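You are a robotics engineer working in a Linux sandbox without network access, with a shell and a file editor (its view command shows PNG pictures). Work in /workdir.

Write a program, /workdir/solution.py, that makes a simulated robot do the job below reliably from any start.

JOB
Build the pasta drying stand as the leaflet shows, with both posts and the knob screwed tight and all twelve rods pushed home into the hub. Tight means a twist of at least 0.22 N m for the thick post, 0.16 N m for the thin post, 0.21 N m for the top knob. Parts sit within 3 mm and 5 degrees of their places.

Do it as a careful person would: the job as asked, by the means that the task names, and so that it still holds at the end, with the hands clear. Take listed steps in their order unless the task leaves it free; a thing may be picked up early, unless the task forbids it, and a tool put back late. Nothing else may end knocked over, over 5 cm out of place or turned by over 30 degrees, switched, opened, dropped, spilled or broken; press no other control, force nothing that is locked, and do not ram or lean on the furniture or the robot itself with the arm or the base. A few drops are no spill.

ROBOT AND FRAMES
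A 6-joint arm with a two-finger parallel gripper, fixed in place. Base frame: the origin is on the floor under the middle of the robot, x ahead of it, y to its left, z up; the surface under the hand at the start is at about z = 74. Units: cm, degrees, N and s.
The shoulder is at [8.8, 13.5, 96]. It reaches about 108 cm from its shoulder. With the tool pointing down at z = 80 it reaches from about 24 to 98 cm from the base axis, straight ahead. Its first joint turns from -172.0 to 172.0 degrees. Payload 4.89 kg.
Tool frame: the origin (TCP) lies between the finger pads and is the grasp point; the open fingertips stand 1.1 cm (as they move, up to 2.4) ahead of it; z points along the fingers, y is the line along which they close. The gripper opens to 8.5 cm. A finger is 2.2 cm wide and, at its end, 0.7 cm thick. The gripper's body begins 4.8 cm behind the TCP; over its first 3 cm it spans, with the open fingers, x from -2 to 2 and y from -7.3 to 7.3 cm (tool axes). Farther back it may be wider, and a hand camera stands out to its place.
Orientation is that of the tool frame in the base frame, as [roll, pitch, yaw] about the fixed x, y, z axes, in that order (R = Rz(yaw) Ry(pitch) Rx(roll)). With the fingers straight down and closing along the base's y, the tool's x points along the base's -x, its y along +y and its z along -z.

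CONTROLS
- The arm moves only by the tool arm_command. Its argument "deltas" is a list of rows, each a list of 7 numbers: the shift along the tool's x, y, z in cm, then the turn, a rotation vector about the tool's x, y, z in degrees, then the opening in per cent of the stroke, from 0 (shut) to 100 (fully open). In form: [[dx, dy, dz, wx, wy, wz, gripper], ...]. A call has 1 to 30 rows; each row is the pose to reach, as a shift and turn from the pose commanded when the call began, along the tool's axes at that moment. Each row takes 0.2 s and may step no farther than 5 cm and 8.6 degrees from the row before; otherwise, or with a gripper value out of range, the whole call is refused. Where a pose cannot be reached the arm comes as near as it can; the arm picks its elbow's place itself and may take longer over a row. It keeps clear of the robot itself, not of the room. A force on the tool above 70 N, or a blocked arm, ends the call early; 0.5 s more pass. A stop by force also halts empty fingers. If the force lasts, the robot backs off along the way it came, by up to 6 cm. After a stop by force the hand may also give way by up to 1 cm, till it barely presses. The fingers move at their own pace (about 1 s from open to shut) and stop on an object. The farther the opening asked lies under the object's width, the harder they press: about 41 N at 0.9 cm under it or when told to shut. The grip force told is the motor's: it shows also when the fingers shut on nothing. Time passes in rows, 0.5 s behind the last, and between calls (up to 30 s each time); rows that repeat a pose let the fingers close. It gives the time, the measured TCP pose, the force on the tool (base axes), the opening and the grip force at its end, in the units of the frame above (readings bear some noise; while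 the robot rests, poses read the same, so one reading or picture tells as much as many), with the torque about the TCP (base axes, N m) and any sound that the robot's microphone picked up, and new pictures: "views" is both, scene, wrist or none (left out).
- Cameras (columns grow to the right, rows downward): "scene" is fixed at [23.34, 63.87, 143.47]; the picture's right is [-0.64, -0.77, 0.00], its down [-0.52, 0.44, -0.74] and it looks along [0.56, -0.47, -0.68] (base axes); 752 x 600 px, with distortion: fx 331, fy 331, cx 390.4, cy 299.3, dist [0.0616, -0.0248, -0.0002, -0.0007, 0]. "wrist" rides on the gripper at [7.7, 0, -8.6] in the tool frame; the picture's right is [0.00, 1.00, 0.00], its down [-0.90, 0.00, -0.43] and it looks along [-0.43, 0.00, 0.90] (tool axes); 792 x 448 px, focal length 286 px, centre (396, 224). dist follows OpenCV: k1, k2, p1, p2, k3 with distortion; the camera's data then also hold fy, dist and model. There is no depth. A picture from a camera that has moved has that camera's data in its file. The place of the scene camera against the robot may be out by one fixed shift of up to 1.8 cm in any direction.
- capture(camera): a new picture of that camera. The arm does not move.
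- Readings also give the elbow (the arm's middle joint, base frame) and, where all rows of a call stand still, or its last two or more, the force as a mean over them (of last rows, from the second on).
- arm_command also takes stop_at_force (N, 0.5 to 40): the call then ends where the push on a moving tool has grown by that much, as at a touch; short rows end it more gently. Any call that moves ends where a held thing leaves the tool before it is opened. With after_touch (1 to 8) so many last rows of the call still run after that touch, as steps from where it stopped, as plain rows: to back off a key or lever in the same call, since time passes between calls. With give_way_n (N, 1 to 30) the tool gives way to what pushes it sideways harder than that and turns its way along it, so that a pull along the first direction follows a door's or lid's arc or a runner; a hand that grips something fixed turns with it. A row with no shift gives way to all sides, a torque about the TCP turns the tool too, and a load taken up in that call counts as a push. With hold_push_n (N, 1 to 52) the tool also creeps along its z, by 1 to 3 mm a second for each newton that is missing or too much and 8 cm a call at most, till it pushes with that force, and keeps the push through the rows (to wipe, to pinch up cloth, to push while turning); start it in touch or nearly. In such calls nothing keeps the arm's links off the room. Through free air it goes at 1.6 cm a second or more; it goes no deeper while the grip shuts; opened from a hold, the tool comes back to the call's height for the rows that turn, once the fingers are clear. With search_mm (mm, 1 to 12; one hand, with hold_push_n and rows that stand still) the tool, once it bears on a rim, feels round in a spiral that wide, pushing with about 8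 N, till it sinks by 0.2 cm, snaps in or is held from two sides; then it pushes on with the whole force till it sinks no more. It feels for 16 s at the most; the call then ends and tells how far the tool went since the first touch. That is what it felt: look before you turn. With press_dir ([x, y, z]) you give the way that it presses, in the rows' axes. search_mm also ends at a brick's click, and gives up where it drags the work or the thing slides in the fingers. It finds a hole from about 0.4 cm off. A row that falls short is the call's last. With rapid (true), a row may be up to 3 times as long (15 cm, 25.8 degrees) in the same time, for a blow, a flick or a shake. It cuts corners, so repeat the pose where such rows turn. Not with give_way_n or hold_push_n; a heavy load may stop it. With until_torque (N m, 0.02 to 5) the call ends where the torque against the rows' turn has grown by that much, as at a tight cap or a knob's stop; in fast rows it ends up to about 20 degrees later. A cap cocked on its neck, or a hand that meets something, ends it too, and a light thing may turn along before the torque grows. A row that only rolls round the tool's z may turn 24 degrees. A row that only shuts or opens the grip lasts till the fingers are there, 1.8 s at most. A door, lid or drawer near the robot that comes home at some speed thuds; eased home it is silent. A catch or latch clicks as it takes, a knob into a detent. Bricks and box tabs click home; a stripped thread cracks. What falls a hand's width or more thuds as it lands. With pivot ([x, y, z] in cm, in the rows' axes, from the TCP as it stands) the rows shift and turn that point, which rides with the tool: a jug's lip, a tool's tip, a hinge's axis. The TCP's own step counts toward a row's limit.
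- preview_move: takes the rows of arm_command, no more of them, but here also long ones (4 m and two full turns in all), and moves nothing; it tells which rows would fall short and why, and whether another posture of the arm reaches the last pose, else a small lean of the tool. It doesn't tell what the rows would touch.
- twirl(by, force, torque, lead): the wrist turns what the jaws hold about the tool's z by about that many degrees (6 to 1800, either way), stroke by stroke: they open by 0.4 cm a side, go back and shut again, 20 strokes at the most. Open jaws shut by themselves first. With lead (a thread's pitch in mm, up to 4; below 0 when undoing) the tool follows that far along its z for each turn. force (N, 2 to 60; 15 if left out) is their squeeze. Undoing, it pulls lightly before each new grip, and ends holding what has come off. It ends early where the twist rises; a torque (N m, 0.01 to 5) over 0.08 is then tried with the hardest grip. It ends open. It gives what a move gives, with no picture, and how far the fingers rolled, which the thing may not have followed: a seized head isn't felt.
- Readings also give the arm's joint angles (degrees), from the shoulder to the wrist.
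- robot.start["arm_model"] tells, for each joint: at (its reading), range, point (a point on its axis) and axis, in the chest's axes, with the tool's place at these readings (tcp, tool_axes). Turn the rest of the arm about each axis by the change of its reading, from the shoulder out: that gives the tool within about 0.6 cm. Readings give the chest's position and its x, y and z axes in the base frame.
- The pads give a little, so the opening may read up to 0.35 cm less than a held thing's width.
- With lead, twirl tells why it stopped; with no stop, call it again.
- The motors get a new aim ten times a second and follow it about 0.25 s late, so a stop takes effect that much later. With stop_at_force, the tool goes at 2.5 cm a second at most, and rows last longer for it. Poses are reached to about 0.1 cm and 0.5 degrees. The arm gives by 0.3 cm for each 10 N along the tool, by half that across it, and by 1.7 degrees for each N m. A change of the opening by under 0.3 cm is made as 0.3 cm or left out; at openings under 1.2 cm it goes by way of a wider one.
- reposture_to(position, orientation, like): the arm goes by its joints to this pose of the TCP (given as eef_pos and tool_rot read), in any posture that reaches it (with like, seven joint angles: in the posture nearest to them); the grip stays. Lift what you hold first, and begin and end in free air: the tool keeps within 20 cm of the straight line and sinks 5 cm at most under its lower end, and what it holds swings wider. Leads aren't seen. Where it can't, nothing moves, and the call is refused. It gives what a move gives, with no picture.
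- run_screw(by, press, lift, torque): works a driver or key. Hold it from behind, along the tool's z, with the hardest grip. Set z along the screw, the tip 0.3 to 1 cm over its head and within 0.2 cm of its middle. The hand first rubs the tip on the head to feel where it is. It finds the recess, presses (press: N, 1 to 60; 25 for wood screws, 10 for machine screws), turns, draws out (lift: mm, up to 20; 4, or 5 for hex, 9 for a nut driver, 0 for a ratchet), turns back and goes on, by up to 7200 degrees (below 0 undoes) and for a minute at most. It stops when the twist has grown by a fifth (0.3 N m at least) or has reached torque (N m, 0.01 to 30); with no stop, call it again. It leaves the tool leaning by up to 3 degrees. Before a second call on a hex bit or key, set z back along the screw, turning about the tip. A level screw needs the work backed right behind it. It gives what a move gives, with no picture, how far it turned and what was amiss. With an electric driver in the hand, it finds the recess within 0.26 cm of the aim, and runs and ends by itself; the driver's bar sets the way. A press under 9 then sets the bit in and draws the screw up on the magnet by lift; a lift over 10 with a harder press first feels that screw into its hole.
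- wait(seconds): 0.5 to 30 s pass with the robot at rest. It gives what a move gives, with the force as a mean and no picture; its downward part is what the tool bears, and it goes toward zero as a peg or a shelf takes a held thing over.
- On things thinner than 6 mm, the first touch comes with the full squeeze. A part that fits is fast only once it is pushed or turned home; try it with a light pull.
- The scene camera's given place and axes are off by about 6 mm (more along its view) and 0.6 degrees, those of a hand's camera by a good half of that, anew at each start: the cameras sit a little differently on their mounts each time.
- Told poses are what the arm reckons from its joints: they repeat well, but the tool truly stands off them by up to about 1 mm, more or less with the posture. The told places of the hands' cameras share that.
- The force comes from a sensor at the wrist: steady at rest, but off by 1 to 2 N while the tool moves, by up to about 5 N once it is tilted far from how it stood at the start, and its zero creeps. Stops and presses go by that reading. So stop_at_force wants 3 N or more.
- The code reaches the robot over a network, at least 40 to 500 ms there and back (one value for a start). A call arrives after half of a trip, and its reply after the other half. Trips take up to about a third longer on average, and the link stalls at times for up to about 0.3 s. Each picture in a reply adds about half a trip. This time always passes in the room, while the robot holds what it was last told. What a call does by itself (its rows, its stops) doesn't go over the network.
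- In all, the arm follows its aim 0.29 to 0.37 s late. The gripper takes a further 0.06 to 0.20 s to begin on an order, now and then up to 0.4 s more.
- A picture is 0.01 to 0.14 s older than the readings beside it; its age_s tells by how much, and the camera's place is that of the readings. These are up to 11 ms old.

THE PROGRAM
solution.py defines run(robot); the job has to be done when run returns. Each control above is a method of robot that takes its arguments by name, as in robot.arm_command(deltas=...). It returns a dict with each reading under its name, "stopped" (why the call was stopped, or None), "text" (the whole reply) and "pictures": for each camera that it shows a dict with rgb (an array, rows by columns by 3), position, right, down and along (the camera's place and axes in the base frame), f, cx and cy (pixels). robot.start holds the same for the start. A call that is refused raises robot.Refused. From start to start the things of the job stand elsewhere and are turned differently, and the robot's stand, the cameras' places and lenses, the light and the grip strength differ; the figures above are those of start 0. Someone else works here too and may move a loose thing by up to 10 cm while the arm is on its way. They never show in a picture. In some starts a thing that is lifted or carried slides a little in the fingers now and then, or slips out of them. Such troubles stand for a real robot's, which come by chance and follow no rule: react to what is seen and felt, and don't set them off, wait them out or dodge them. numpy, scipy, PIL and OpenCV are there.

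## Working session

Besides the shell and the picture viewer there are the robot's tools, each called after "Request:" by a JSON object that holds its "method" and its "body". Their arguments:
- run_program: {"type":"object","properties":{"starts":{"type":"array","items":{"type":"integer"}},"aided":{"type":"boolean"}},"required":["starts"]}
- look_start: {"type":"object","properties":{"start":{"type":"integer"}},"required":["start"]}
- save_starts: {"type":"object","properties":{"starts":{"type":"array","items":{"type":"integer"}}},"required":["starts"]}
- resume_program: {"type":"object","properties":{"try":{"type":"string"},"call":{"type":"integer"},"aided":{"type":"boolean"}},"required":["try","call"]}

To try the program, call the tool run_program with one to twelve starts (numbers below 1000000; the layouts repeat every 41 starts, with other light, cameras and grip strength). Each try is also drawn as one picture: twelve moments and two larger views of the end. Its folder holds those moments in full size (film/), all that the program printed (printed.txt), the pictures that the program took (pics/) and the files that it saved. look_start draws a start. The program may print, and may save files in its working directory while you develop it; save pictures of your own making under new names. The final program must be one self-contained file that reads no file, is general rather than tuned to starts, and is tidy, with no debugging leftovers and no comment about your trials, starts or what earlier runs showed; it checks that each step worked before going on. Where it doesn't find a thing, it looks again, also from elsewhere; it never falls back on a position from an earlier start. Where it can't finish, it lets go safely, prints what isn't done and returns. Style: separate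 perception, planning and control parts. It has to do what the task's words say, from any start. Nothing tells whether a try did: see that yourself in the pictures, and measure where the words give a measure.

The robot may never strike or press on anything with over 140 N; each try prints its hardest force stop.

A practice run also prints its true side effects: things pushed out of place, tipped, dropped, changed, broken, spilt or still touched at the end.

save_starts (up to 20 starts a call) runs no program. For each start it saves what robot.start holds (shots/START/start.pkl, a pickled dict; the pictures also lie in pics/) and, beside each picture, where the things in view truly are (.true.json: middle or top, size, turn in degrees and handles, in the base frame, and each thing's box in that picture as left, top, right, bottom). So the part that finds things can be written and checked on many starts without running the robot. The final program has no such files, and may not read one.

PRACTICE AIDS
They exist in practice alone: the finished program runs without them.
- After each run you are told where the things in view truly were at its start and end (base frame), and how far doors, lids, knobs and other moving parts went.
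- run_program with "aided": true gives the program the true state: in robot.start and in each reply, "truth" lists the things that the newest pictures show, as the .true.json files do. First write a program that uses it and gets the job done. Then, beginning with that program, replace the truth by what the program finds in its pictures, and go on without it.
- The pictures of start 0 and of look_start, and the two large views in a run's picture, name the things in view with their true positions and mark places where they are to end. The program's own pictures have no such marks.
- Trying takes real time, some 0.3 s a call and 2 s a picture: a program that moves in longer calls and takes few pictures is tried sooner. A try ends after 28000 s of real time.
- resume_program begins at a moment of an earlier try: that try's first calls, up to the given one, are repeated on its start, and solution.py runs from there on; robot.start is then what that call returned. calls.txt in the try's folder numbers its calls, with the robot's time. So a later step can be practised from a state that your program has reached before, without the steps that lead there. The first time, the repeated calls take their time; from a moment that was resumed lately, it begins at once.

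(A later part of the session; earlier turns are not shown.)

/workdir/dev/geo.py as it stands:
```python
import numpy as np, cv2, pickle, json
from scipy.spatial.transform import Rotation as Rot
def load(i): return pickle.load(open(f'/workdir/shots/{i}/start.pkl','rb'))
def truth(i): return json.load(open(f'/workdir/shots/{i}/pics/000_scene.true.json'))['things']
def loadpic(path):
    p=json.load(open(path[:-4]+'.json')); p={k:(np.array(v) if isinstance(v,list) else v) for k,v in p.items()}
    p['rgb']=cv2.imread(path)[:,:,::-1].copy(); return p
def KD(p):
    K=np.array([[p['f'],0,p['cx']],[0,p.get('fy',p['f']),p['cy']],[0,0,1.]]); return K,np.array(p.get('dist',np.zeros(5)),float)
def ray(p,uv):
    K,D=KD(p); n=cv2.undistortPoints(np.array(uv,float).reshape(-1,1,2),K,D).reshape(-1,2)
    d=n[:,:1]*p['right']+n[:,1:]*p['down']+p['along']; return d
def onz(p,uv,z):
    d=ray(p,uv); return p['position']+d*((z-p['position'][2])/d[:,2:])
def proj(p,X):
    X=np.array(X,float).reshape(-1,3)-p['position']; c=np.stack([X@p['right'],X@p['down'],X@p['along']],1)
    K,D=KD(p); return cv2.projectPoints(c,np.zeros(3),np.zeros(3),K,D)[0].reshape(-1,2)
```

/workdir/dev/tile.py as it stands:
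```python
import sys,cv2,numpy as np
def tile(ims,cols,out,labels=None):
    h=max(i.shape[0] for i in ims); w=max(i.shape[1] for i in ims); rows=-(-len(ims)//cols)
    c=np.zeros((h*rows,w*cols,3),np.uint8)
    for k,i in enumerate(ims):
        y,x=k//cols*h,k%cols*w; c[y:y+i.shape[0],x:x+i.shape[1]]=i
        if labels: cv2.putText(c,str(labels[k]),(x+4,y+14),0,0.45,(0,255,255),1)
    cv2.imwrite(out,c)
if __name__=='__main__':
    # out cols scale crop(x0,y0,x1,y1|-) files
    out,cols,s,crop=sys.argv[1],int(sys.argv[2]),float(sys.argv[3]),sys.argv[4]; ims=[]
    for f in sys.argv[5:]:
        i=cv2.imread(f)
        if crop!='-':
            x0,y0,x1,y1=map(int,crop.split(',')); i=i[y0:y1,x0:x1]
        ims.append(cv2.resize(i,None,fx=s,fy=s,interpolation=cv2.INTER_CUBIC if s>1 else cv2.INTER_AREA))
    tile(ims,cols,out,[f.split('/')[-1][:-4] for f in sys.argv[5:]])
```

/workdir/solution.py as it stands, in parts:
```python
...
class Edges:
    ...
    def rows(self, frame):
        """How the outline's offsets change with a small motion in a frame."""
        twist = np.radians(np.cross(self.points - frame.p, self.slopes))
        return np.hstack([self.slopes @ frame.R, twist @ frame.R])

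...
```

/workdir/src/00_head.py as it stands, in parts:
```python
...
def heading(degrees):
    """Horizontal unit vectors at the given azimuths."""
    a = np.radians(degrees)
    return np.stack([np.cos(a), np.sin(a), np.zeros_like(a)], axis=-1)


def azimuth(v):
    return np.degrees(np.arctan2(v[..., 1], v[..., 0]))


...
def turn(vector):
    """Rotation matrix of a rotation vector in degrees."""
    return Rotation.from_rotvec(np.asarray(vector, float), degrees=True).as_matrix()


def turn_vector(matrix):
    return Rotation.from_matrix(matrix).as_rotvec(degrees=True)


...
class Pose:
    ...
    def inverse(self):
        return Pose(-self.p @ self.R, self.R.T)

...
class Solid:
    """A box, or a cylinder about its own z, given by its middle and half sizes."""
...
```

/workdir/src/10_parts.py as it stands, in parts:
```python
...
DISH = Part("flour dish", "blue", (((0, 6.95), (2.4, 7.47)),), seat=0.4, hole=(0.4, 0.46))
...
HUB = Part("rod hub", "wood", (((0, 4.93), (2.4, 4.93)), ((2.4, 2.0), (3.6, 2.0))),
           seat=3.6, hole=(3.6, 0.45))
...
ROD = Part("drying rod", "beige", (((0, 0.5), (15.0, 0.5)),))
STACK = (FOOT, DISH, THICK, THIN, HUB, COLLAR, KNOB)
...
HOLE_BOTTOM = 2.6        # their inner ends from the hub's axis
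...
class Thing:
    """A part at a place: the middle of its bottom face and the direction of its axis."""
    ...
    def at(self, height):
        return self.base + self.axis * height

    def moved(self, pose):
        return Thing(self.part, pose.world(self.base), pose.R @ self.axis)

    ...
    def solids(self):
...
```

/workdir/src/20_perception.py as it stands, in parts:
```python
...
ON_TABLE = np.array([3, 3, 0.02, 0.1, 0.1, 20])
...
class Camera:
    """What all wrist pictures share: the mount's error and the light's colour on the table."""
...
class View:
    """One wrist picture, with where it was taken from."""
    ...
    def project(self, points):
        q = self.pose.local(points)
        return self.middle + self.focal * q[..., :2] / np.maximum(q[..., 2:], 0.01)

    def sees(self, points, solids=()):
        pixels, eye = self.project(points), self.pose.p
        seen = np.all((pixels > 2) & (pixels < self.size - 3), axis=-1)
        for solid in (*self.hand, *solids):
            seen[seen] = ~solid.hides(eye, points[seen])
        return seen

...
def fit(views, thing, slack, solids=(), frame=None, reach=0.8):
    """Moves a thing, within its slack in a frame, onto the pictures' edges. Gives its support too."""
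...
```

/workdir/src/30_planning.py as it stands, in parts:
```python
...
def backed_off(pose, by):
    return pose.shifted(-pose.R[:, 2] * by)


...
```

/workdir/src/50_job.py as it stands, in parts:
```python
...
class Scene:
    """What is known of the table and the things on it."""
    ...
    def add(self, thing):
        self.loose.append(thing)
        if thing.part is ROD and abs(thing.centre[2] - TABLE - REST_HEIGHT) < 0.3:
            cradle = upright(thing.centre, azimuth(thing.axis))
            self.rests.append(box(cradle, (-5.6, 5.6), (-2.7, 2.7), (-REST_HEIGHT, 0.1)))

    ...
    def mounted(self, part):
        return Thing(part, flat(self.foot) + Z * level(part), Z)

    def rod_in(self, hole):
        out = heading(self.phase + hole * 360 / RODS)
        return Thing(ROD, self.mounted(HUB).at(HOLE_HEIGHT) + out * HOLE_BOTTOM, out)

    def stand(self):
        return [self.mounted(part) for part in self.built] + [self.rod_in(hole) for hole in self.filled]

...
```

```bash
cd /workdir; cat > dev/run.py <<'E'
from lib import *
class Run:
    def __init__(s,d):
        s.d=d if d.startswith('/') else '/workdir/'+d; s.sc=pickle.load(open(s.d+'/scene.pkl','rb')); s.V=pickle.load(open(s.d+'/views.pkl','rb'))
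        s.files=sorted(glob.glob(s.d+'/pics/*_wrist.png'),key=lambda f:int(os.path.basename(f).split('_')[0]))[1:]
        s.cam=Camera(); s.cam.error=s.sc['error']; s.cam.tint=s.sc['tint']
    def view(s,i):
        t,cp,cR,tp,tR,w=s.V[i]; p=loadpic(s.files[i]); v=View(p,Pose(tp,tR),w,s.cam); v.rgb=p['rgb']; return v
    def scene(s):
        sc=Scene(); sc.table=Pose(*s.sc['table']); sc.fixed=[Solid(Pose(p,R),h,r) for p,R,h,r in s.sc['fixed']]; sc.foot=s.sc['foot']
        P={p.name:p for p in (*STACK,ROD)}
        for n,b,a in s.sc['loose']: sc.add(Thing(P[n],b,a))
        return sc
E
cat > /tmp/t.py <<'E'
import sys; sys.path.insert(0,'/workdir/dev')
from run import *
r=Run('runs/021_start0'); f=r.sc['foot']; ims=[];lab=[]
for i in range(8,len(r.V)):
    v=r.view(i); t=np.arange(-10,10,0.1); P=np.stack([*np.meshgrid(t,t),np.zeros((200,200))],-1)+f+Z*2.2
    px=v.project(P).astype(np.float32); 
    if v.sees(f+heading(np.arange(0,360,10))*8.5+Z*2.2).mean()<0.3: continue
    im=cv2.remap(v.rgb[...,::-1],px[...,0],px[...,1],cv2.INTER_LINEAR); ims.append(im); lab.append('%d t%.0f'%(i,r.V[i][0]))
tile(ims[:24],8,'/tmp/a.png',lab)
E
python3 /tmp/t.py; grep -n ">> \(screw\|tighten\|put_on\)" -A1 runs/021_start0/log.txt | grep -v "^--" | cut -c1-60
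```

```text
44:>> put_on flour dish
45->> pick flour dish flour dish 
68:>> put_on thick post
69->> pick thick post thick post 
94:>> screw thick post
95- c37 t146 go/travel 20 [53.75,-19.07,89.32] q7 -160 F [-0
117:>> tighten thick post
118- c59 t208 tighten/grip 2 [53.74,-18.89,85.33] q7 -60 F [
135:>> put_on thin post
136->> pick thin post thin post 
160:>> screw thin post
161- c87 t263 go/travel 24 [53.77,-19.01,102.75] q7 -160 F [
183:>> tighten thin post
184- c109 t327 tighten/grip 2 [53.76,-18.86,95.7] q7 -60 F [
196:>> put_on rod hub
197->> pick rod hub rod hub 
222:>> put_on brass collar
223->> pick brass collar brass collar 
247:>> put_on top knob
248->> pick top knob top knob 
272:>> screw top knob
273- c155 t443 go/travel 22 [53.79,-19.05,105.29] q7 -160 F 
303:>> tighten top knob
304- c185 t532 tighten/grip 2 [53.88,-19.03,101.5] q7 -60 F 
320:>> tighten top knob
321- c201 t558 tighten/grip 2 [53.73,-18.77,101.32] q7 -60 F
```

View /tmp/a.png

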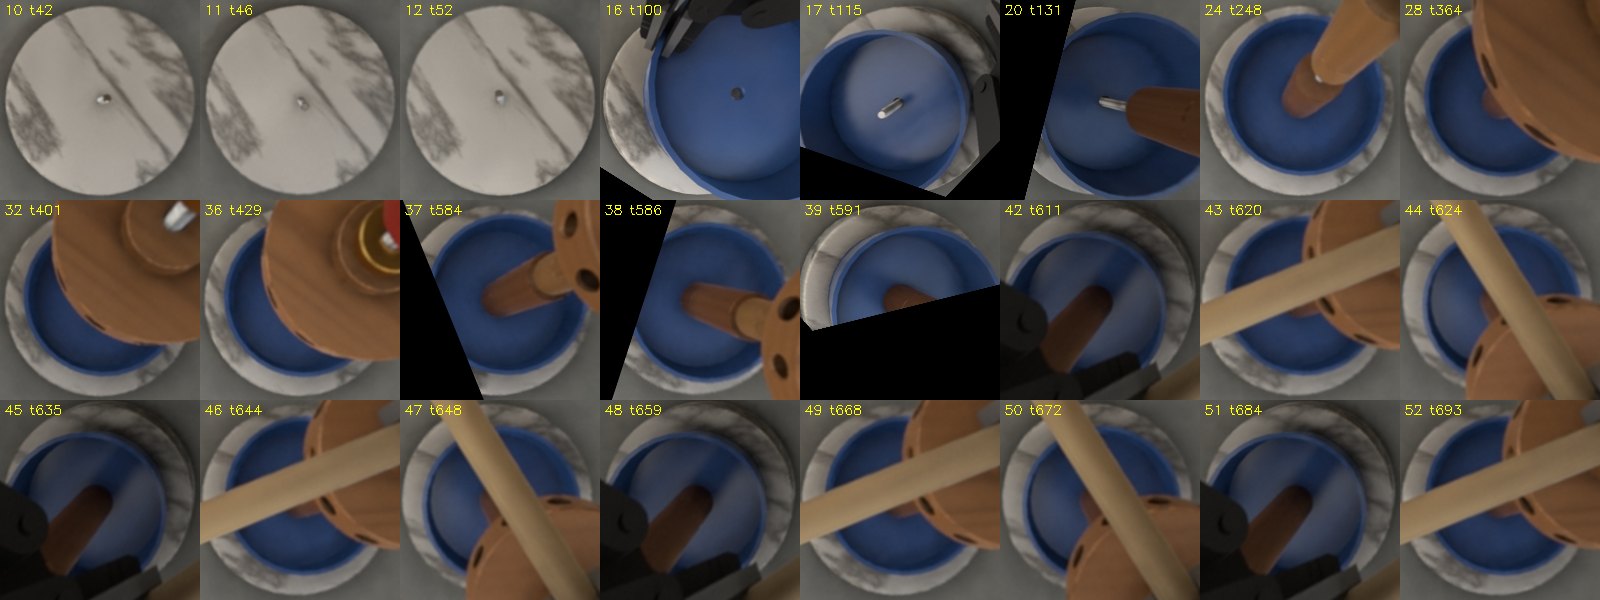

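```bash
cd /workdir; cat > /tmp/t.py <<'E'
import sys; sys.path.insert(0,'/workdir/dev')
from run import *
r=Run('runs/021_start0'); f=r.sc['foot']; ims=[];lab=[]
for i in (10,16,17,24,28,32,36,37,38,43,44):
    v=r.view(i); P=f+Z*2.2+heading(np.arange(0,360,0.25))[None]*np.linspace(7.8,9.4,40)[:,None,None]
    px=v.project(P).astype(np.float32); 
    im=cv2.remap(v.rgb[...,::-1],px[...,0],px[...,1],cv2.INTER_LINEAR); im=np.vstack([im,np.zeros((6,1440,3),np.uint8)]); ims.append(im); lab.append('%d t%.0f'%(i,r.V[i][0]))
tile(ims,1,'/tmp/a.png',lab)
E
python3 /tmp/t.py; sed -n 272,345p runs/021_start0/log.txt | cut -c1-130
```

```text
>> screw top knob
 c155 t443 go/travel 22 [53.79,-19.05,105.29] q7 -160 F [-0.3,0.5,0.5] Tz 0.01 w 4.65 0.0  
 c156 t445 screw/feel 7 [53.78,-19.01,101.81] q7 -160 F [-0.2,0.5,0.7] Tz 0.02 w 4.65 0.0  
 c157 t447 screw/grip 2 [53.79,-19.03,101.84] q7 -160 F [0.4,0.8,0.4] Tz 0.02 w 3.25 18.9  
 c158 t451 screw/spin 15 [53.82,-18.95,101.74] q7 160 F [2.,1.7,0.7] Tz 0.04 w 3.25 18.5  
 c159 t453 screw/grip 2 [53.78,-19.04,101.73] q7 160 F [0.2,0.7,0.7] Tz 0.01 w 4.23 0.1  
 c160 t457 screw/roll_to 16 [53.74,-18.89,101.65] q7 -160 F [0.3,0.8,0.4] Tz 0.01 w 4.23 0.0  
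 c161 t459 screw/grip 2 [53.71,-18.91,101.66] q7 -160 F [0.1,0.7,0.6] Tz 0.03 w 3.18 17.5  
 c162 t463 screw/spin 15 [53.73,-18.91,101.52] q7 160 F [-0.2,1.,0.3] Tz 0.04 w 3.18 18.8  
 c163 t464 screw/grip 2 [53.73,-18.91,101.52] q7 160 F [-0.1,0.9,0.4] Tz 0.01 w 4.3 0.1  
 c164 t468 screw/roll_to 16 [53.8,-18.95,101.63] q7 -160 F [0.2,0.4,0.6] Tz 0.01 w 4.3 0.0  
 c165 t470 screw/grip 2 [53.76,-18.98,101.64] q7 -160 F [-0.7,0.3,0.8] Tz 0.01 w 3.25 18.1  
 c166 t475 screw/spin 15 [53.8,-18.95,101.52] q7 160 F [-0.2,4.2,0.5] Tz 0.04 w 3.25 18.4  
 c167 t477 screw/grip 2 [53.8,-18.93,101.52] q7 160 F [0.3,-0.3,-0.2] Tz 0.02 w 4.27 0.0  
 c168 t481 screw/roll_to 16 [53.78,-19.05,101.46] q7 -161 F [0.8,0.9,0.1] Tz 0.0 w 4.27 0.1  
 c169 t482 screw/grip 2 [53.8,-19.08,101.47] q7 -160 F [0.4,0.7,0.1] Tz 0.01 w 3.25 18.9  
 c170 t487 screw/spin 15 [53.87,-18.97,101.33] q7 160 F [4.6,3.9,0.7] Tz 0.03 w 3.25 18.4  
 c171 t489 screw/grip 2 [53.89,-18.96,101.33] q7 161 F [0.4,0.6,0.8] Tz 0.01 w 4.27 0.1  
 c172 t493 screw/roll_to 16 [53.66,-19.06,101.35] q7 -161 F [0.2,0.3,0.5] Tz 0.01 w 4.27 0.0  
 c173 t495 screw/grip 2 [53.74,-19.01,101.37] q7 -160 F [2.6,2.4,0.3] Tz -0.04 w 3.25 18.7  
 c174 t500 screw/spin 15 [53.78,-18.99,101.29] q7 160 F [4.9,5.2,0.] Tz 0.04 w 3.25 19.0  
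 c175 t502 screw/grip 2 [53.83,-18.94,101.27] q7 160 F [-0.3,0.4,0.3] Tz 0.02 w 4.27 0.1  
 c176 t506 screw/roll_to 16 [53.66,-19.12,101.26] q7 -161 F [0.4,1.1,0.5] Tz 0.01 w 4.27 0.0  
 c177 t508 screw/grip 2 [53.74,-19.03,101.32] q7 -161 F [6.3,3.1,0.7] Tz 0.0 w 3.25 18.3  
 c178 t513 screw/spin 15 [53.74,-19.01,101.22] q7 160 F [5.1,4.6,0.6] Tz 0.03 w 3.18 18.9  
 c179 t515 screw/grip 2 [53.83,-18.94,101.18] q7 160 F [0.7,0.4,0.2] Tz 0.0 w 4.27 0.0  
 c180 t520 screw/roll_to 16 [53.55,-19.18,101.28] q7 -160 F [0.1,0.9,0.4] Tz 0.0 w 4.27 0.1  
 c181 t521 screw/grip 2 [53.71,-19.05,101.39] q7 -160 F [6.4,4.,2.3] Tz -0.01 w 3.25 18.4  
 c182 t526 screw/spin 15 [53.65,-19.23,101.25] q7 86 F [-1.1,-5.5,0.9] Tz -0.03 w 3.18 18.4 stopped in row 14: the torque grew by 
 c183 t528 screw/grip 2 [53.65,-19.25,101.25] q7 85 F [0.6,0.,0.5] Tz 0.01 w 4.27 0.2  
 c184 t530 screw/roll_to 9 [53.82,-18.82,101.38] q7 -60 F [0.8,0.8,0.7] Tz 0.0 w 4.27 0.1  
>> tighten top knob
 c185 t532 tighten/grip 2 [53.88,-19.03,101.5] q7 -60 F [3.5,-5.6,1.8] Tz 0.02 w 3.25 18.4  
 c186 t534 tighten/wrench 4 [53.92,-18.99,101.52] q7 -52 F [2.4,-6.4,2.6] Tz 0.08 w 3.25 18.2  
 c187 t535 tighten/wrench 2 [53.91,-19.03,101.52] q7 -48 F [2.2,-6.,2.3] Tz 0.12 w 3.25 19.2  
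 c188 t536 tighten/wrench 2 [53.89,-19.03,101.53] q7 -44 F [0.5,-6.3,2.8] Tz 0.12 w 3.25 18.7  
 c189 t538 tighten/wrench 2 [53.85,-19.07,101.53] q7 -40 F [0.,-6.5,2.4] Tz 0.09 w 3.25 19.2  
 c190 t539 tighten/grip 2 [53.84,-19.07,101.53] q7 -40 F [0.4,-7.1,4.1] Tz 0.03 w 3.25 23.5  
 c191 t541 tighten/wrench 4 [53.68,-18.88,101.51] q7 -32 F [-7.5,-1.2,3.5] Tz 0.08 w 3.25 23.7  
 c192 t542 tighten/wrench 2 [53.63,-18.69,101.47] q7 -28 F [-6.,3.2,2.6] Tz 0.07 w 3.25 24.1  
 c193 t543 tighten/wrench 2 [53.74,-18.63,101.44] q7 -24 F [-2.6,7.,3.1] Tz 0.05 w 3.25 23.6  
 c194 t544 tighten/wrench 2 [53.93,-18.65,101.41] q7 -20 F [3.7,6.6,2.8] Tz 0.04 w 3.25 23.9  
 c195 t547 screw/grip 2 [54.,-18.57,101.41] q7 -19 F [0.5,0.5,0.7] Tz 0.02 w 4.27 0.0  
 c196 t549 screw/roll_to 8 [53.59,-19.25,101.27] q7 -161 F [-0.2,0.6,0.6] Tz 0.0 w 4.27 0.1  
 c197 t551 screw/grip 2 [53.77,-19.12,101.36] q7 -161 F [7.,4.,2.4] Tz -0.05 w 3.25 18.4  
 c198 t553 screw/spin 15 [53.73,-19.2,101.24] q7 -148 F [-1.,2.9,0.5] Tz -0.02 w 3.25 20.2 stopped in row 4: the torque grew by th
 c199 t554 screw/grip 2 [53.73,-19.21,101.35] q7 -150 F [0.3,0.5,0.1] Tz 0.0 w 4.23 0.1  
 c200 t556 screw/roll_to 6 [53.8,-19.,101.24] q7 -60 F [-0.4,2.5,0.5] Tz 0.02 w 4.23 1.2  
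>> tighten top knob
 c201 t558 tighten/grip 2 [53.73,-18.77,101.32] q7 -60 F [-3.7,7.7,3.5] Tz 0.0 w 3.25 17.7  
 c202 t560 tighten/wrench 4 [53.97,-19.,101.32] q7 -52 F [6.9,1.4,0.] Tz 0.03 w 3.18 18.3  
 c203 t561 tighten/wrench 2 [53.9,-19.25,101.24] q7 -48 F [4.1,-4.6,0.4] Tz 0.09 w 3.18 18.6  
 c204 t562 tighten/wrench 2 [53.8,-19.25,101.23] q7 -44 F [-0.2,-5.7,0.7] Tz 0.11 w 3.18 18.5  
 c205 t564 tighten/wrench 2 [53.62,-19.15,101.23] q7 -40 F [-4.3,-3.8,0.9] Tz 0.11 w 3.18 17.9  
 c206 t565 tighten/grip 2 [53.64,-19.14,101.24] q7 -40 F [-3.7,-2.9,0.6] Tz 0.04 w 3.18 24.0  
 c207 t567 tighten/wrench 4 [53.64,-18.99,101.22] q7 -32 F [-4.1,-0.6,1.1] Tz 0.19 w 3.25 23.5  
 c208 t568 tighten/wrench 2 [53.76,-19.02,101.22] q7 -28 F [-2.8,-0.1,-0.1] Tz 0.18 w 3.25 23.8  
 c209 t569 tighten/wrench 2 [53.79,-19.05,101.23] q7 -24 F [0.1,-0.9,0.5] Tz 0.16 w 3.25 23.4  
 c210 t570 tighten/wrench 2 [53.81,-19.05,101.24] q7 -20 F [-0.1,-2.6,0.3] Tz 0.19 w 3.25 23.1  
 c211 t572 tighten/grip 2 [53.78,-19.06,101.24] q7 -20 F [2.2,-2.1,0.7] Tz 0.02 w 3.25 39.8  
 c212 t574 tighten/wrench 4 [53.76,-19.08,101.22] q7 -12 F [-2.2,-2.8,0.2] Tz 0.29 w 3.25 39.4  
 c213 t575 tighten/wrench 2 [53.75,-19.1,101.22] q7 -8 F [-2.2,-3.1,-0.1] Tz 0.31 w 3.25 38.9  
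 c214 t577 tighten/wrench 2 [53.73,-19.12,101.22] q7 -4 F [-1.2,-2.7,0.5] Tz 0.36 w 3.25 40.1  
 c215 t578 tighten/wrench 2 [53.72,-19.13,101.22] q7 -1 F [-2.1,-3.5,0.4] Tz 0.41 w 3.18 39.7  
 c216 t580 screw/grip 2 [53.71,-19.14,101.23] q7 -1 F [0.3,0.6,0.4] Tz 0.01 w 4.65 0.1  
 c217 t581 screw/travel 3 [53.72,-19.01,105.29] q7 0 F [0.3,0.4,0.] Tz 0.02 w 4.65 0.1  
>> measure_holes
 c218 t584 go/travel 6 [49.03,-17.04,106.53] q7 -20 F [1.2,-0.8,-1.7] Tz 0.0 w 8.5 0.0  
 look 37
 c219 t586 go/travel 7 [48.79,-20.64,106.48] q7 -74 F [1.,1.9,-2.] Tz -0.12 w 8.5 0.0  
 look 38
  fit measure_holes rod hub [53.45,-19.07,95.31] d [-0.32,-0.09,0.01] ang 0.0 sup 0.73
  phase -4.57 [53.45,-19.07,74.]
>> insert_rod
```

View /tmp/a.png

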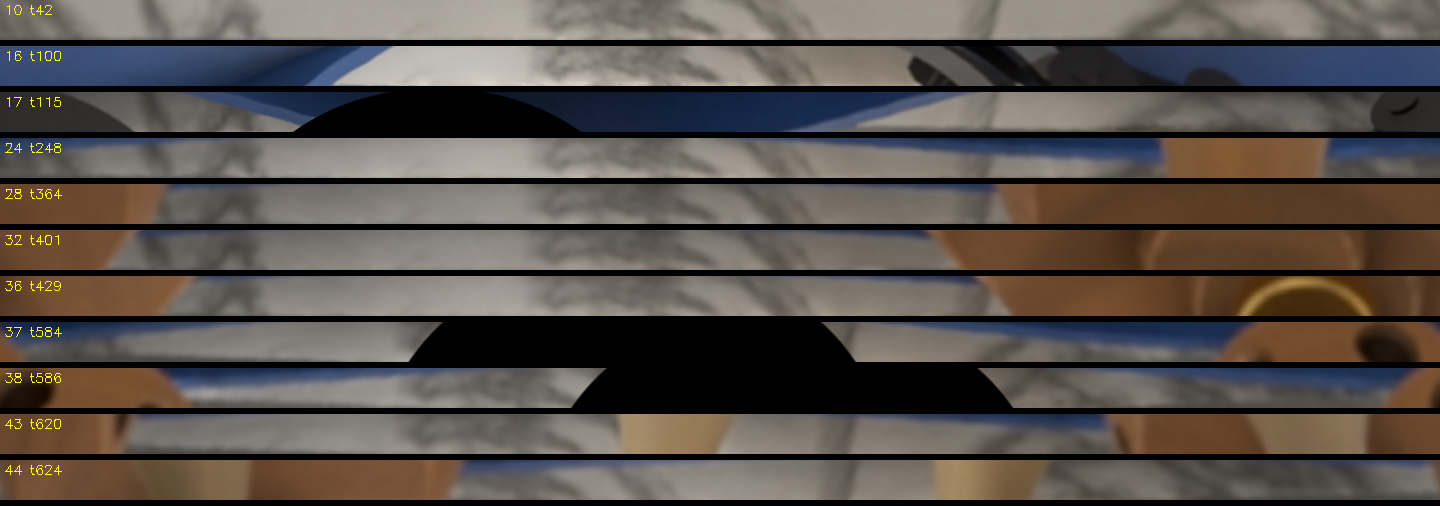

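```bash
cd /workdir; cat src/00_head.py > solution.py; cat >> solution.py <<'E'
def run(robot):
    def meas(r): return Pose(np.array(r['eef_pos'],float),Rotation.from_euler('xyz',r['tool_rot'],degrees=True).as_matrix())
    C=[meas(robot.start)]; log=open('log.txt','w')
    f=lambda v: np.array2string(np.asarray(v,float),precision=2,suppress_small=True)
    def send(name,rows,g=50,**o):
        r=robot.arm_command(deltas=[[*map(float,x),g] for x in rows],views='none',**o)
        C[0]=C[0]@Pose(np.array(rows[-1][:3],float),turn(rows[-1][3:]))
        m=meas(r); print(name,'t%.1f'%r['clock'],'e',f(m.p-C[0].p),f(turn_vector(m.R@C[0].R.T)),'cmd',f(C[0].p),r['joint angles'],r['force'],r['stopped'],file=log,flush=True)
    Z6=[[0]*6]*2
    def line(v,n): return [np.array(v,float)*(i+1)/n for i in range(n)]
    send('z',Z6)
    send('mv',line([6,-15,-3,0,0,0],5)); send('z',Z6); send('z',Z6)
    send('roll',line([0,0,0,0,0,-140],7)); send('z',Z6)
    for k in range(3):
        send('roll+',line([0,0,0,0,0,300],14)); send('z',Z6); send('roll-',line([0,0,0,0,0,-300],14)); send('z',Z6)
    for k in range(2):
        send('roll+z',line([0,0,0.1,0,0,300],14)); send('z',Z6); send('roll-',line([0,0,0,0,0,-300],14)); send('z',Z6)
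    for k in range(2):
        send('roll+t',line([0,0,0.1,0,0,300],14),until_torque=0.15); send('z',Z6); send('roll-',line([0,0,0,0,0,-300],14)); send('z',Z6)
    send('roll',line([0,0,0,0,0,140],7))
    for d in (0.03,0.03,0.03,-0.03,-0.03,-0.03,0.1,0.1,-0.1,-0.1):
        send('y%.2f'%d,line([0,d,0,0,0,0],2))
    for k in range(3):
        send('x2',line([2,0,0,0,0,0],10),stop_at_force=4); send('z',Z6); send('x-2',line([-2,0,0,0,0,0],2)); send('z',Z6)
    for k in range(2):
        send('far',line([10,30,0,0,0,0],8)); send('z',Z6); send('back',line([-10,-30,0,0,0,0],8)); send('z',Z6)
    r=robot.twirl(by=400,force=15,lead=1.25); print(r['text'],file=log)
E
```

```text
(no output)
```

Request:
{"method": "run_program", "body": {"starts": [0]}}

```text
start 0: the program ran to its end; ended at 135 s after 66 calls; force stops 0; side effects: none; picture: runs/022_start0/film.png
truly, at the start (base frame, cm): marble foot middle [53.7, -18.9, 76.2], turned -44.0 degrees; flour dish middle [91.8, -22.0, 75.2], turned -131.0 degrees; rod hub middle [38.5, -66.7, 75.8], turned -179.0 degrees; brass collar middle [90.8, -0.5, 74.5], turned 166.0 degrees; drying rod middle [83.5, 10.8, 76.1], turned -67.0 degrees; drying rod middle [80.5, 9.6, 76.1], turned -67.0 degrees; drying rod middle [77.6, 8.4, 76.1], turned -67.0 degrees; drying rod middle [74.6, 7.1, 76.1], turned -67.0 degrees; drying rod middle [71.7, 5.9, 76.1], turned -67.0 degrees; drying rod middle [68.7, 4.7, 76.1], turned -67.0 degrees; drying rod middle [41.8, -35.2, 76.1], turned -38.0 degrees; drying rod middle [39.8, -37.8, 76.1], turned -38.0 degrees; drying rod middle [37.8, -40.3, 76.1], turned -38.0 degrees; drying rod middle [35.8, -42.8, 76.1], turned -38.0 degrees; drying rod middle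 [33.8, -45.3, 76.1], turned -38.0 degrees; drying rod middle [31.8, -47.8, 76.1], turned -38.0 degrees
truly, at the end (base frame, cm): marble foot middle [53.7, -18.9, 76.2], turned -44.0 degrees; flour dish middle [91.8, -22.0, 75.2], turned -131.0 degrees; rod hub middle [38.5, -66.7, 75.8], turned -179.0 degrees; brass collar middle [90.8, -0.5, 74.5], turned 166.0 degrees; drying rod middle [83.5, 10.8, 76.1], turned -67.0 degrees; drying rod middle [80.5, 9.6, 76.1], turned -67.0 degrees; drying rod middle [77.6, 8.4, 76.1], turned -67.0 degrees; drying rod middle [74.6, 7.1, 76.1], turned -67.0 degrees; drying rod middle [71.7, 5.9, 76.1], turned -67.0 degrees; drying rod middle [68.7, 4.7, 76.1], turned -67.0 degrees; drying rod middle [41.8, -35.2, 76.1], turned -38.0 degrees; drying rod middle [39.8, -37.8, 76.1], turned -38.0 degrees; drying rod middle [37.8, -40.3, 76.1], turned -38.0 degrees; drying rod middle [35.8, -42.8, 76.1], turned -38.0 degrees; drying rod middle [33.8, -45.3, 76.1], turned -38.0 degrees; drying rod middle [31.8, -47.8, 76.1], turned -38.0 degrees
```

```bash
cd /workdir; cat runs/022_start0/log.txt | cut -c1-175
```

```text
z t1.8 e [ 0.   -0.03  0.  ] [-0.   0.  -0.1] cmd [ 60.81   2.31 105.42] [-11.7, 6.6, 0.0, 96.1, 102.8, 90.0, -11.8] [-0.3, -0.1, 0.1] None
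mv t3.7 e [-0.05 -0.01  0.04] [ 0.2 -0.1 -0.1] cmd [ 54.83 -12.7  108.44] [-30.1, -0.3, 0.0, 98.9, 98.7, 89.9, -30.1] [-0.5, 0.8, 0.2] None
z t4.9 e [-0.03  0.02  0.02] [-0.   0.  -0.1] cmd [ 54.83 -12.7  108.44] [-30.0, -0.3, 0.0, 98.9, 98.8, 90.0, -30.0] [-0.5, 0.2, 0.4] None
z t6.2 e [-0.03  0.02  0.02] [-0.   0.  -0.1] cmd [ 54.83 -12.7  108.44] [-30.0, -0.3, 0.0, 98.9, 98.8, 90.0, -30.0] [-0.4, 0.8, 0.3] None
roll t8.5 e [-0.02  0.01  0.02] [-0.05  0.23  0.1 ] cmd [ 54.83 -12.7  108.44] [-29.9, -0.1, 0.0, 98.7, 98.6, 90.2, -170.1] [-0.5, 1.0, -0.1] None
z t9.7 e [-0.02  0.01  0.02] [-0.05  0.23 -0.  ] cmd [ 54.83 -12.7  108.44] [-29.9, -0.1, 0.0, 98.7, 98.6, 90.2, -170.0] [-0.4, 1.0, 0.0] None
roll+ t13.4 e [-0.03  0.03  0.02] [-0.05 -0.06 -0.1 ] cmd [ 54.83 -12.7  108.44] [-30.0, -0.3, 0.0, 98.9, 98.8, 90.1, 130.0] [-1.0, 0.2, 0.4] None
z t14.7 e [-0.03  0.02  0.  ] [ 0.04 -0.03  0.  ] cmd [ 54.83 -12.7  108.44] [-30.0, -0.3, 0.0, 98.9, 98.8, 90.1, 129.9] [-0.7, 0.1, 0.2] None
roll- t18.4 e [ 0.06 -0.01 -0.02] [0.1 0.1 0.2] cmd [ 54.83 -12.7  108.44] [-30.0, -0.1, 0.0, 98.7, 98.6, 90.0, -170.2] [-0.9, -0.5, 0.3] None
z t19.6 e [ 0.06 -0.01 -0.02] [0.1 0.1 0. ] cmd [ 54.83 -12.7  108.44] [-30.0, -0.1, 0.0, 98.7, 98.6, 90.0, -170.0] [-0.8, -0.1, 0.5] None
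roll+ t23.3 e [ 0.05 -0.02 -0.02] [-0.18 -0.   -0.1 ] cmd [ 54.83 -12.7  108.44] [-29.9, -0.2, 0.0, 98.9, 98.9, 90.2, 130.1] [-0.5, 0.1, 1.0] None
z t24.6 e [ 0.05 -0.01 -0.01] [-0.18 -0.    0.2 ] cmd [ 54.83 -12.7  108.44] [-29.9, -0.2, 0.0, 98.9, 98.9, 90.2, 129.9] [-0.5, -0.1, 0.7] None
roll- t28.3 e [ 0.02 -0.05 -0.03] [-0.05  0.23  0.1 ] cmd [ 54.83 -12.7  108.44] [-29.9, -0.1, 0.0, 98.7, 98.6, 90.2, -170.1] [-0.9, 0.0, 0.6] None
z t29.6 e [ 0.02 -0.05 -0.02] [-0.05  0.23 -0.1 ] cmd [ 54.83 -12.7  108.44] [-29.9, -0.1, 0.0, 98.7, 98.6, 90.2, -169.9] [-0.8, 0.1, 0.4] None
roll+ t33.3 e [ 0.02 -0.04 -0.03] [ 0.01  0.07 -0.1 ] cmd [ 54.83 -12.7  108.44] [-30.0, -0.1, 0.0, 98.8, 98.8, 90.1, 130.0] [-0.4, 0.5, 0.3] None
z t34.5 e [ 0.03 -0.04 -0.03] [0.01 0.07 0.1 ] cmd [ 54.83 -12.7  108.44] [-30.0, -0.2, 0.0, 98.8, 98.8, 90.1, 129.8] [-0.2, 0.4, 0.3] None
roll- t38.4 e [ 0.01 -0.    0.  ] [ 0.11 -0.04 -0.1 ] cmd [ 54.83 -12.7  108.44] [-30.0, -0.2, 0.0, 98.9, 98.8, 89.9, -170.0] [-0.4, -0.4, 1.0] None
z t39.7 e [ 0.01 -0.    0.  ] [ 0.11 -0.04  0.  ] cmd [ 54.83 -12.7  108.44] [-30.0, -0.2, 0.0, 98.9, 98.7, 90.0, -170.1] [-0.2, -0.3, 0.5] None
roll+z t43.5 e [-0.03 -0.    0.03] [-0.05 -0.06 -0.  ] cmd [ 54.83 -12.7  108.34] [-30.0, -0.2, 0.0, 99.0, 98.9, 90.1, 130.0] [0.4, 0.2, 0.2] None
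z t44.8 e [-0.03 -0.    0.03] [ 0.04 -0.03 -0.1 ] cmd [ 54.83 -12.7  108.34] [-30.0, -0.2, 0.0, 99.0, 98.9, 90.0, 130.0] [0.5, 0.4, 0.3] None
roll- t48.4 e [-0.01 -0.   -0.01] [0.1 0.1 0. ] cmd [ 54.83 -12.7  108.34] [-29.9, -0.1, 0.0, 98.9, 98.8, 90.1, -170.0] [-0.6, 0.7, 0.3] None
z t49.7 e [-0.   -0.01  0.01] [ 0.1  0.1 -0.1] cmd [ 54.83 -12.7  108.34] [-30.0, -0.1, 0.0, 98.9, 98.8, 90.0, -169.9] [-0.4, 0.8, 0.7] None
roll+z t53.4 e [ 0.03 -0.01 -0.01] [ 0.04 -0.03 -0.2 ] cmd [ 54.83 -12.7  108.24] [-30.0, -0.2, 0.0, 99.1, 99.1, 90.0, 130.1] [-0.8, 0.2, 1.2] None
z t54.7 e [ 0.03 -0.01  0.  ] [ 0.04 -0.03  0.  ] cmd [ 54.83 -12.7  108.24] [-30.0, -0.2, 0.0, 99.1, 99.1, 90.0, 129.9] [-0.9, 0.2, 1.0] None
roll- t58.3 e [ 0.04 -0.01 -0.01] [-0.05  0.23 -0.  ] cmd [ 54.83 -12.7  108.24] [-29.9, 0.0, 0.0, 98.9, 98.9, 90.2, -170.0] [-0.3, 0.0, 0.2] None
z t59.6 e [ 0.04 -0.   -0.02] [-0.05  0.23 -0.2 ] cmd [ 54.83 -12.7  108.24] [-29.8, 0.0, 0.0, 98.9, 98.9, 90.2, -169.7] [-0.4, 0.1, 0.1] None
roll+t t63.4 e [-0.02 -0.04  0.01] [-0.05 -0.06  0.1 ] cmd [ 54.83 -12.7  108.14] [-30.0, -0.2, 0.0, 99.3, 99.3, 90.1, 129.8] [0.1, 0.6, 0.3] None
z t64.7 e [-0.03 -0.04  0.01] [-0.05 -0.06 -0.  ] cmd [ 54.83 -12.7  108.14] [-30.0, -0.2, 0.0, 99.3, 99.3, 90.1, 129.9] [0.2, 0.2, 0.5] None
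roll- t68.3 e [-0.01 -0.   -0.04] [0.1 0.1 0.2] cmd [ 54.83 -12.7  108.14] [-30.0, -0.1, 0.0, 99.2, 99.1, 90.0, -170.3] [-0.2, 0.4, 0.5] None
z t69.6 e [-0.02 -0.   -0.01] [-0.03 -0.05 -0.1 ] cmd [ 54.83 -12.7  108.14] [-30.0, -0.2, 0.0, 99.3, 99.3, 90.1, -170.0] [-0.1, 0.5, 0.3] None
roll+t t73.3 e [-0.02 -0.02  0.03] [-0.03  0.16 -0.4 ] cmd [ 54.83 -12.7  108.04] [-29.9, -0.1, 0.0, 99.2, 99.2, 90.2, 130.4] [0.1, 0.2, -0.3] None
z t74.5 e [-0.02 -0.02  0.04] [-0.03  0.16 -0.2 ] cmd [ 54.83 -12.7  108.04] [-29.9, -0.1, 0.0, 99.2, 99.2, 90.2, 130.2] [0.1, 0.4, -0.3] None
roll- t78.2 e [-0.01  0.01  0.03] [-0.11  0.01  0.2 ] cmd [ 54.83 -12.7  108.04] [-30.0, -0.1, 0.0, 99.3, 99.3, 90.1, -170.3] [-0.2, 0.5, 0.4] None
z t79.5 e [-0.01  0.01  0.04] [-0.11  0.01 -0.  ] cmd [ 54.83 -12.7  108.04] [-29.9, -0.2, 0.0, 99.4, 99.4, 90.1, -170.1] [-0.1, 0.3, 0.4] None
roll t81.8 e [-0.02 -0.    0.04] [-0.2 -0.  -0.1] cmd [ 54.83 -12.7  108.04] [-29.9, -0.2, 0.0, 99.4, 99.4, 90.2, -29.9] [0.3, 0.4, 0.4] None
y0.03 t83.1 e [-0.01 -0.03  0.04] [-0.1 -0.   0.1] cmd [ 54.83 -12.67 108.04] [-29.9, -0.2, 0.0, 99.4, 99.4, 90.2, -30.2] [0.2, 0.2, 0.4] None
y0.03 t84.3 e [-0.01 -0.06  0.04] [-0.1 -0.   0.1] cmd [ 54.83 -12.64 108.04] [-29.9, -0.2, 0.0, 99.4, 99.4, 90.2, -30.2] [0.3, 0.4, 0.5] None
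y0.03 t85.6 e [ 0.06 -0.02  0.02] [-0.1  0.1  0.1] cmd [ 54.83 -12.61 108.04] [-29.8, -0.1, 0.0, 99.3, 99.4, 90.2, -30.0] [0.2, 0.7, 1.1] None
y-0.03 t86.9 e [0.06 0.02 0.02] [-0.1 -0.   0.1] cmd [ 54.83 -12.64 108.04] [-29.8, -0.1, 0.0, 99.3, 99.4, 90.2, -30.0] [0.2, 0.4, 0.6] None
y-0.03 t88.2 e [-0.02 -0.03  0.03] [-0.1 -0.   0.1] cmd [ 54.83 -12.67 108.04] [-29.9, -0.2, 0.0, 99.3, 99.4, 90.2, -30.2] [-0.2, 0.5, 0.9] None
y-0.03 t89.4 e [-0.01 -0.    0.03] [-0.1 -0.   0.1] cmd [ 54.83 -12.7  108.04] [-29.9, -0.2, 0.0, 99.3, 99.4, 90.2, -30.2] [-0.1, 0.4, 0.6] None
y0.10 t90.7 e [ 0.03 -0.03  0.02] [-0.1  0.1  0.1] cmd [ 54.83 -12.6  108.04] [-29.8, -0.1, 0.0, 99.3, 99.3, 90.2, -30.0] [0.0, 0.7, 0.5] None
y0.10 t92.0 e [-0.04 -0.07  0.01] [-0.1 -0.   0.1] cmd [ 54.83 -12.5  108.04] [-29.8, -0.2, 0.0, 99.4, 99.4, 90.2, -30.0] [0.3, 0.5, 0.3] None
y-0.10 t93.3 e [-0.03  0.03  0.  ] [-0.1 -0.   0.1] cmd [ 54.83 -12.6  108.04] [-29.8, -0.2, 0.0, 99.4, 99.4, 90.2, -30.0] [0.3, 0.3, -0.1] None
y-0.10 t94.7 e [-0.01 -0.01  0.02] [-0.1 -0.   0.1] cmd [ 54.83 -12.7  108.04] [-29.9, -0.1, 0.0, 99.3, 99.3, 90.2, -30.2] [-0.1, 0.3, 0.3] None
x2 t97.5 e [-0.02 -0.01  0.02] [-0.1 -0.   0.1] cmd [ 52.83 -12.7  108.03] [-31.1, -2.9, 0.0, 102.0, 99.3, 90.2, -31.4] [-0.4, 0.2, 0.7] None
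z t98.8 e [-0.01 -0.01  0.02] [-0.1  0.1  0.1] cmd [ 52.83 -12.7  108.03] [-31.1, -2.8, 0.0, 102.0, 99.3, 90.2, -31.4] [-0.1, 0.4, 0.9] None
x-2 t100.1 e [ 0.05 -0.02 -0.04] [-0.1  0.1  0.1] cmd [ 54.83 -12.7  108.04] [-29.9, 0.0, 0.0, 99.3, 99.4, 90.2, -30.1] [-0.3, 0.2, 0.2] None
z t101.4 e [ 0.02 -0.02 -0.03] [-0.1 -0.   0.1] cmd [ 54.83 -12.7  108.04] [-29.9, -0.1, 0.0, 99.4, 99.5, 90.2, -30.1] [-0.6, 0.5, 0.1] None
x2 t104.2 e [-0.09 -0.05  0.01] [-0.1 -0.   0.1] cmd [ 52.83 -12.7  108.03] [-31.2, -2.9, 0.0, 102.1, 99.3, 90.2, -31.4] [0.3, 0.4, 0.3] None
z t105.5 e [-0.07 -0.05  0.01] [-0.1 -0.   0.1] cmd [ 52.83 -12.7  108.03] [-31.2, -2.9, 0.0, 102.0, 99.3, 90.2, -31.4] [0.0, 0.5, 0.3] None
x-2 t106.8 e [-0.   -0.06  0.01] [-0.1  0.1  0.1] cmd [ 54.83 -12.7  108.04] [-29.9, -0.1, 0.0, 99.3, 99.3, 90.2, -30.2] [-0.2, 0.7, 0.3] None
z t108.1 e [-0.02 -0.06  0.02] [-0.1 -0.   0.1] cmd [ 54.83 -12.7  108.04] [-30.0, -0.2, 0.0, 99.4, 99.4, 90.2, -30.2] [0.3, 0.6, 0.3] None
x2 t111.0 e [-0.02 -0.02  0.01] [-0.1 -0.   0.1] cmd [ 52.83 -12.7  108.03] [-31.2, -2.9, 0.0, 102.0, 99.3, 90.2, -31.4] [0.5, 0.5, 0.1] None
z t112.3 e [-0.01 -0.02 -0.  ] [-0.1  0.1  0.1] cmd [ 52.83 -12.7  108.03] [-31.1, -2.9, 0.0, 102.0, 99.3, 90.2, -31.4] [0.3, 0.3, 0.0] None
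x-2 t113.5 e [-0.01 -0.04  0.02] [-0.1  0.1  0.1] cmd [ 54.83 -12.7  108.04] [-29.9, -0.1, 0.0, 99.3, 99.3, 90.2, -30.2] [-0.3, 0.5, 0.3] None
z t114.8 e [-0.03 -0.04  0.02] [-0.1 -0.   0.1] cmd [ 54.83 -12.7  108.04] [-30.0, -0.2, 0.0, 99.4, 99.4, 90.2, -30.2] [-0.5, 0.4, 0.2] None
far t118.2 e [ 0.04 -0.04 -0.03] [-0.1 -0.   0.2] cmd [ 44.78  17.29 107.97] [5.7, -11.5, 0.0, 109.6, 98.2, 90.2, 5.5] [0.3, -0.2, 0.5] None
z t119.4 e [ 0.12 -0.07 -0.01] [-0.1 -0.   0.1] cmd [ 44.78  17.29 107.97] [5.6, -11.5, 0.0, 109.6, 98.2, 90.2, 5.4] [-0.1, -0.3, 0.5] None
back t122.0 e [ 0.04 -0.1  -0.01] [-0.1  0.1  0.1] cmd [ 54.83 -12.7  108.04] [-30.0, 0.0, 0.0, 99.2, 99.3, 90.1, -30.2] [0.2, 1.3, 0.1] None
z t123.3 e [ 0.04 -0.1  -0.02] [-0.1 -0.   0.2] cmd [ 54.83 -12.7  108.04] [-30.0, 0.0, 0.0, 99.3, 99.4, 90.2, -30.2] [-0.1, 0.7, 0.1] None
far t125.8 e [ 0.06  0.   -0.05] [-0.3 -0.1  0.1] cmd [ 44.78  17.29 107.97] [5.9, -11.5, 0.0, 109.6, 98.3, 90.4, 5.6] [0.1, 0.2, 0.6] None
z t127.1 e [ 0.09 -0.07 -0.06] [-0.1 -0.   0.1] cmd [ 44.78  17.29 107.97] [5.6, -11.5, 0.0, 109.6, 98.2, 90.2, 5.4] [0.2, 0.2, 0.2] None
back t130.4 e [-0.05 -0.04  0.01] [-0.1 -0.   0.1] cmd [ 54.83 -12.7  108.04] [-29.9, -0.2, 0.0, 99.4, 99.4, 90.2, -30.2] [0.1, 0.2, 0.1] None
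z t131.7 e [-0.05 -0.04  0.01] [-0.1 -0.   0.1] cmd [ 54.83 -12.7  108.04] [-29.9, -0.2, 0.0, 99.4, 99.4, 90.2, -30.2] [0.1, 0.2, -0.3] None
clock: 134.7
eef_pos: [54.78, -12.74, 108.05]
tool_rot: [-179.8, 0.1, -179.8]
force: [0.2, 0.2, 0.5]
mean force: [0.07, 0.27, 0.18]
torque: [-0.03, 0.02, 0.01]
grip_width: 0.0
grasp_force: 30.4
joint angles: [-29.9, -0.2, 0.0, 99.4, 99.4, 90.2, -30.2]
elbow: [6.2, 0.7, 138.51]
chest position: [0.01, 0.0, 96.0]
chest axes: [[1.0, 0.0, 0.0], [0.0, 1.0, 0.0], [0.0, 0.0, 1.0]]
fingers rolled: 0.0
strokes: 0
stopped: the jaws are shut, and hold nothing
```

```bash
cd /workdir; grep -rh "commanded pose is" runs/0*/printed.txt runs/0*/*.txt 2>/dev/null | grep -o "stopped in row.*" | cut -c1-260 | sort | uniq -c | sort -rn | head -5; head -5 runs/021_start3/calls.txt; cat > /tmp/t.py <<'E'
import sys; sys.path.insert(0,'/workdir/dev')
from run import *
ims=[]
for d,idx,ph,foot in (('runs/021_start3',(40,41,45,48,51),13.72,[65.3,-27.59,74]),('runs/021_start0',(42,45,48),-4.57,[53.45,-19.07,74])):
    r=Run(d); sc=r.scene(); sc.foot=np.array(foot); sc.phase=ph; sc.built=list(STACK)
    for i in idx:
        v=r.view(i); hole=int(round((azimuth(v.tool.p-sc.foot)-ph)/30)); t=sc.rod_in(hole); mouth=t.at(HUB.radius-HOLE_BOTTOM); side=np.cross(Z,t.axis)
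        P=mouth+side*np.arange(-1.5,1.5,0.015)[None,:,None]+Z*np.arange(1.5,-1.5,-0.015)[:,None,None]
        px=v.project(P).astype(np.float32); im=cv2.remap(v.rgb[...,::-1],px[...,0],px[...,1],cv2.INTER_CUBIC); im[100,::4]=im[::4,100]=(0,255,0); ims.append(im)
        rod=Thing(ROD,np.array([-6.3,0,1.4]),X).moved(v.tool)
        f,s=fit([v],rod,np.array([1,0.3,1,0.3,10,2]),frame=backed_off(v.tool,-1.3),reach=0.6)
        print(i,f.moved(v.tool.inverse()).base,f.moved(v.tool.inverse()).axis*57,s,'tip lateral',(f.base-mouth)@side,'z',f.base[2]-mouth[2])
        dish,s=fit([v],sc.mounted(DISH),ON_TABLE,[x for t in sc.stand()[2:]+[f] for x in t.solids()],reach=0.6); print('   dish',dish.base-sc.mounted(DISH).base,s)
tile(ims,8,'/tmp/a.png')
E
python3 /tmp/t.py
```

```text
      2 stopped in row 14: the torque grew by the amount asked; the commanded pose is now the meas ['stopped in row 14: the torque grew by the amount asked; the commanded pose is now the measured one']
      2 stopped in row 11: the torque grew by the amount asked; the commanded pose is now the meas ['stopped in row 11: the torque grew by the amount asked; the commanded pose is now the measured one']
      2 stopped in row 11: it sank and bears again, or is held from two sides; the commanded pose is now the measured one ['mean force: [-0.25, 0.96, 6.32]', "joints allow a turn about the tool's z of: [180.0, -160.0]", 'the tool went since the first touch: [0.19, -0.
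      2 stopped in row 10: the torque grew by the amount asked; the commanded pose is now the meas ['stopped in row 10: the torque grew by the amount asked; the commanded pose is now the measured one']
      1 stopped in row 4: the torque grew by the amount asked; the commanded pose is now the measu ['stopped in row 4: the torque grew by the amount asked; the commanded pose is now the measured one']
1 1.6 s arm_command
2 4.0 s arm_command
3 4.1 s capture
4 7.7 s arm_command
5 7.8 s capture
40 [-6.33  0.01  1.51] [56.99  0.06 -0.97] 0.8802816901408451 tip lateral -0.13898914536020787 z -0.049680026064649496
   dish [0.08 0.02 0.  ] 0.7972972972972973
41 [-6.32 -0.    1.47] [56.99  0.05 -0.77] 0.8266666666666667 tip lateral -0.06071972549314938 z -0.03595344085454144
   dish [0.1  0.05 0.  ] 0.7702702702702703
45 [-6.39  0.06  1.39] [57.    0.03  0.06] 0.8832116788321168 tip lateral -0.0570864964829609 z 0.09899397268196708
   dish [-0.16  0.44 -0.  ] 0.5555555555555556
48 [-6.35  0.04  1.41] [57.    0.01  0.04] 0.8920863309352518 tip lateral -0.04573079956179782 z -0.0704578277392045
   dish [-0.17  0.44 -0.  ] 0.6111111111111112
51 [-6.4   0.03  1.4 ] [57.    0.04 -0.03] 0.8848920863309353 tip lateral 0.03798894810058718 z -0.1083158619737361
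   dish [-0.13  0.42 -0.  ] 0.5961538461538461
42 [-6.35 -0.07  1.42] [57.    0.22 -0.18] 0.8705035971223022 tip lateral 0.10968481415803029 z -0.08114404593085567
   dish [-0.03  0.02  0.  ] 0.5846153846153846
45 [-6.34 -0.06  1.46] [57.    0.2  -0.15] 0.8848920863309353 tip lateral 0.10075890135460229 z 0.08155174755270878
   dish [-0.07  0.03  0.  ] 0.6268656716417911
48 [-6.36 -0.09  1.45] [57.    0.21 -0.22] 0.8840579710144928 tip lateral 0.04727130067611475 z -0.028338461933898884
   dish [-0.04  0.01  0.  ] 0.5384615384615384
```

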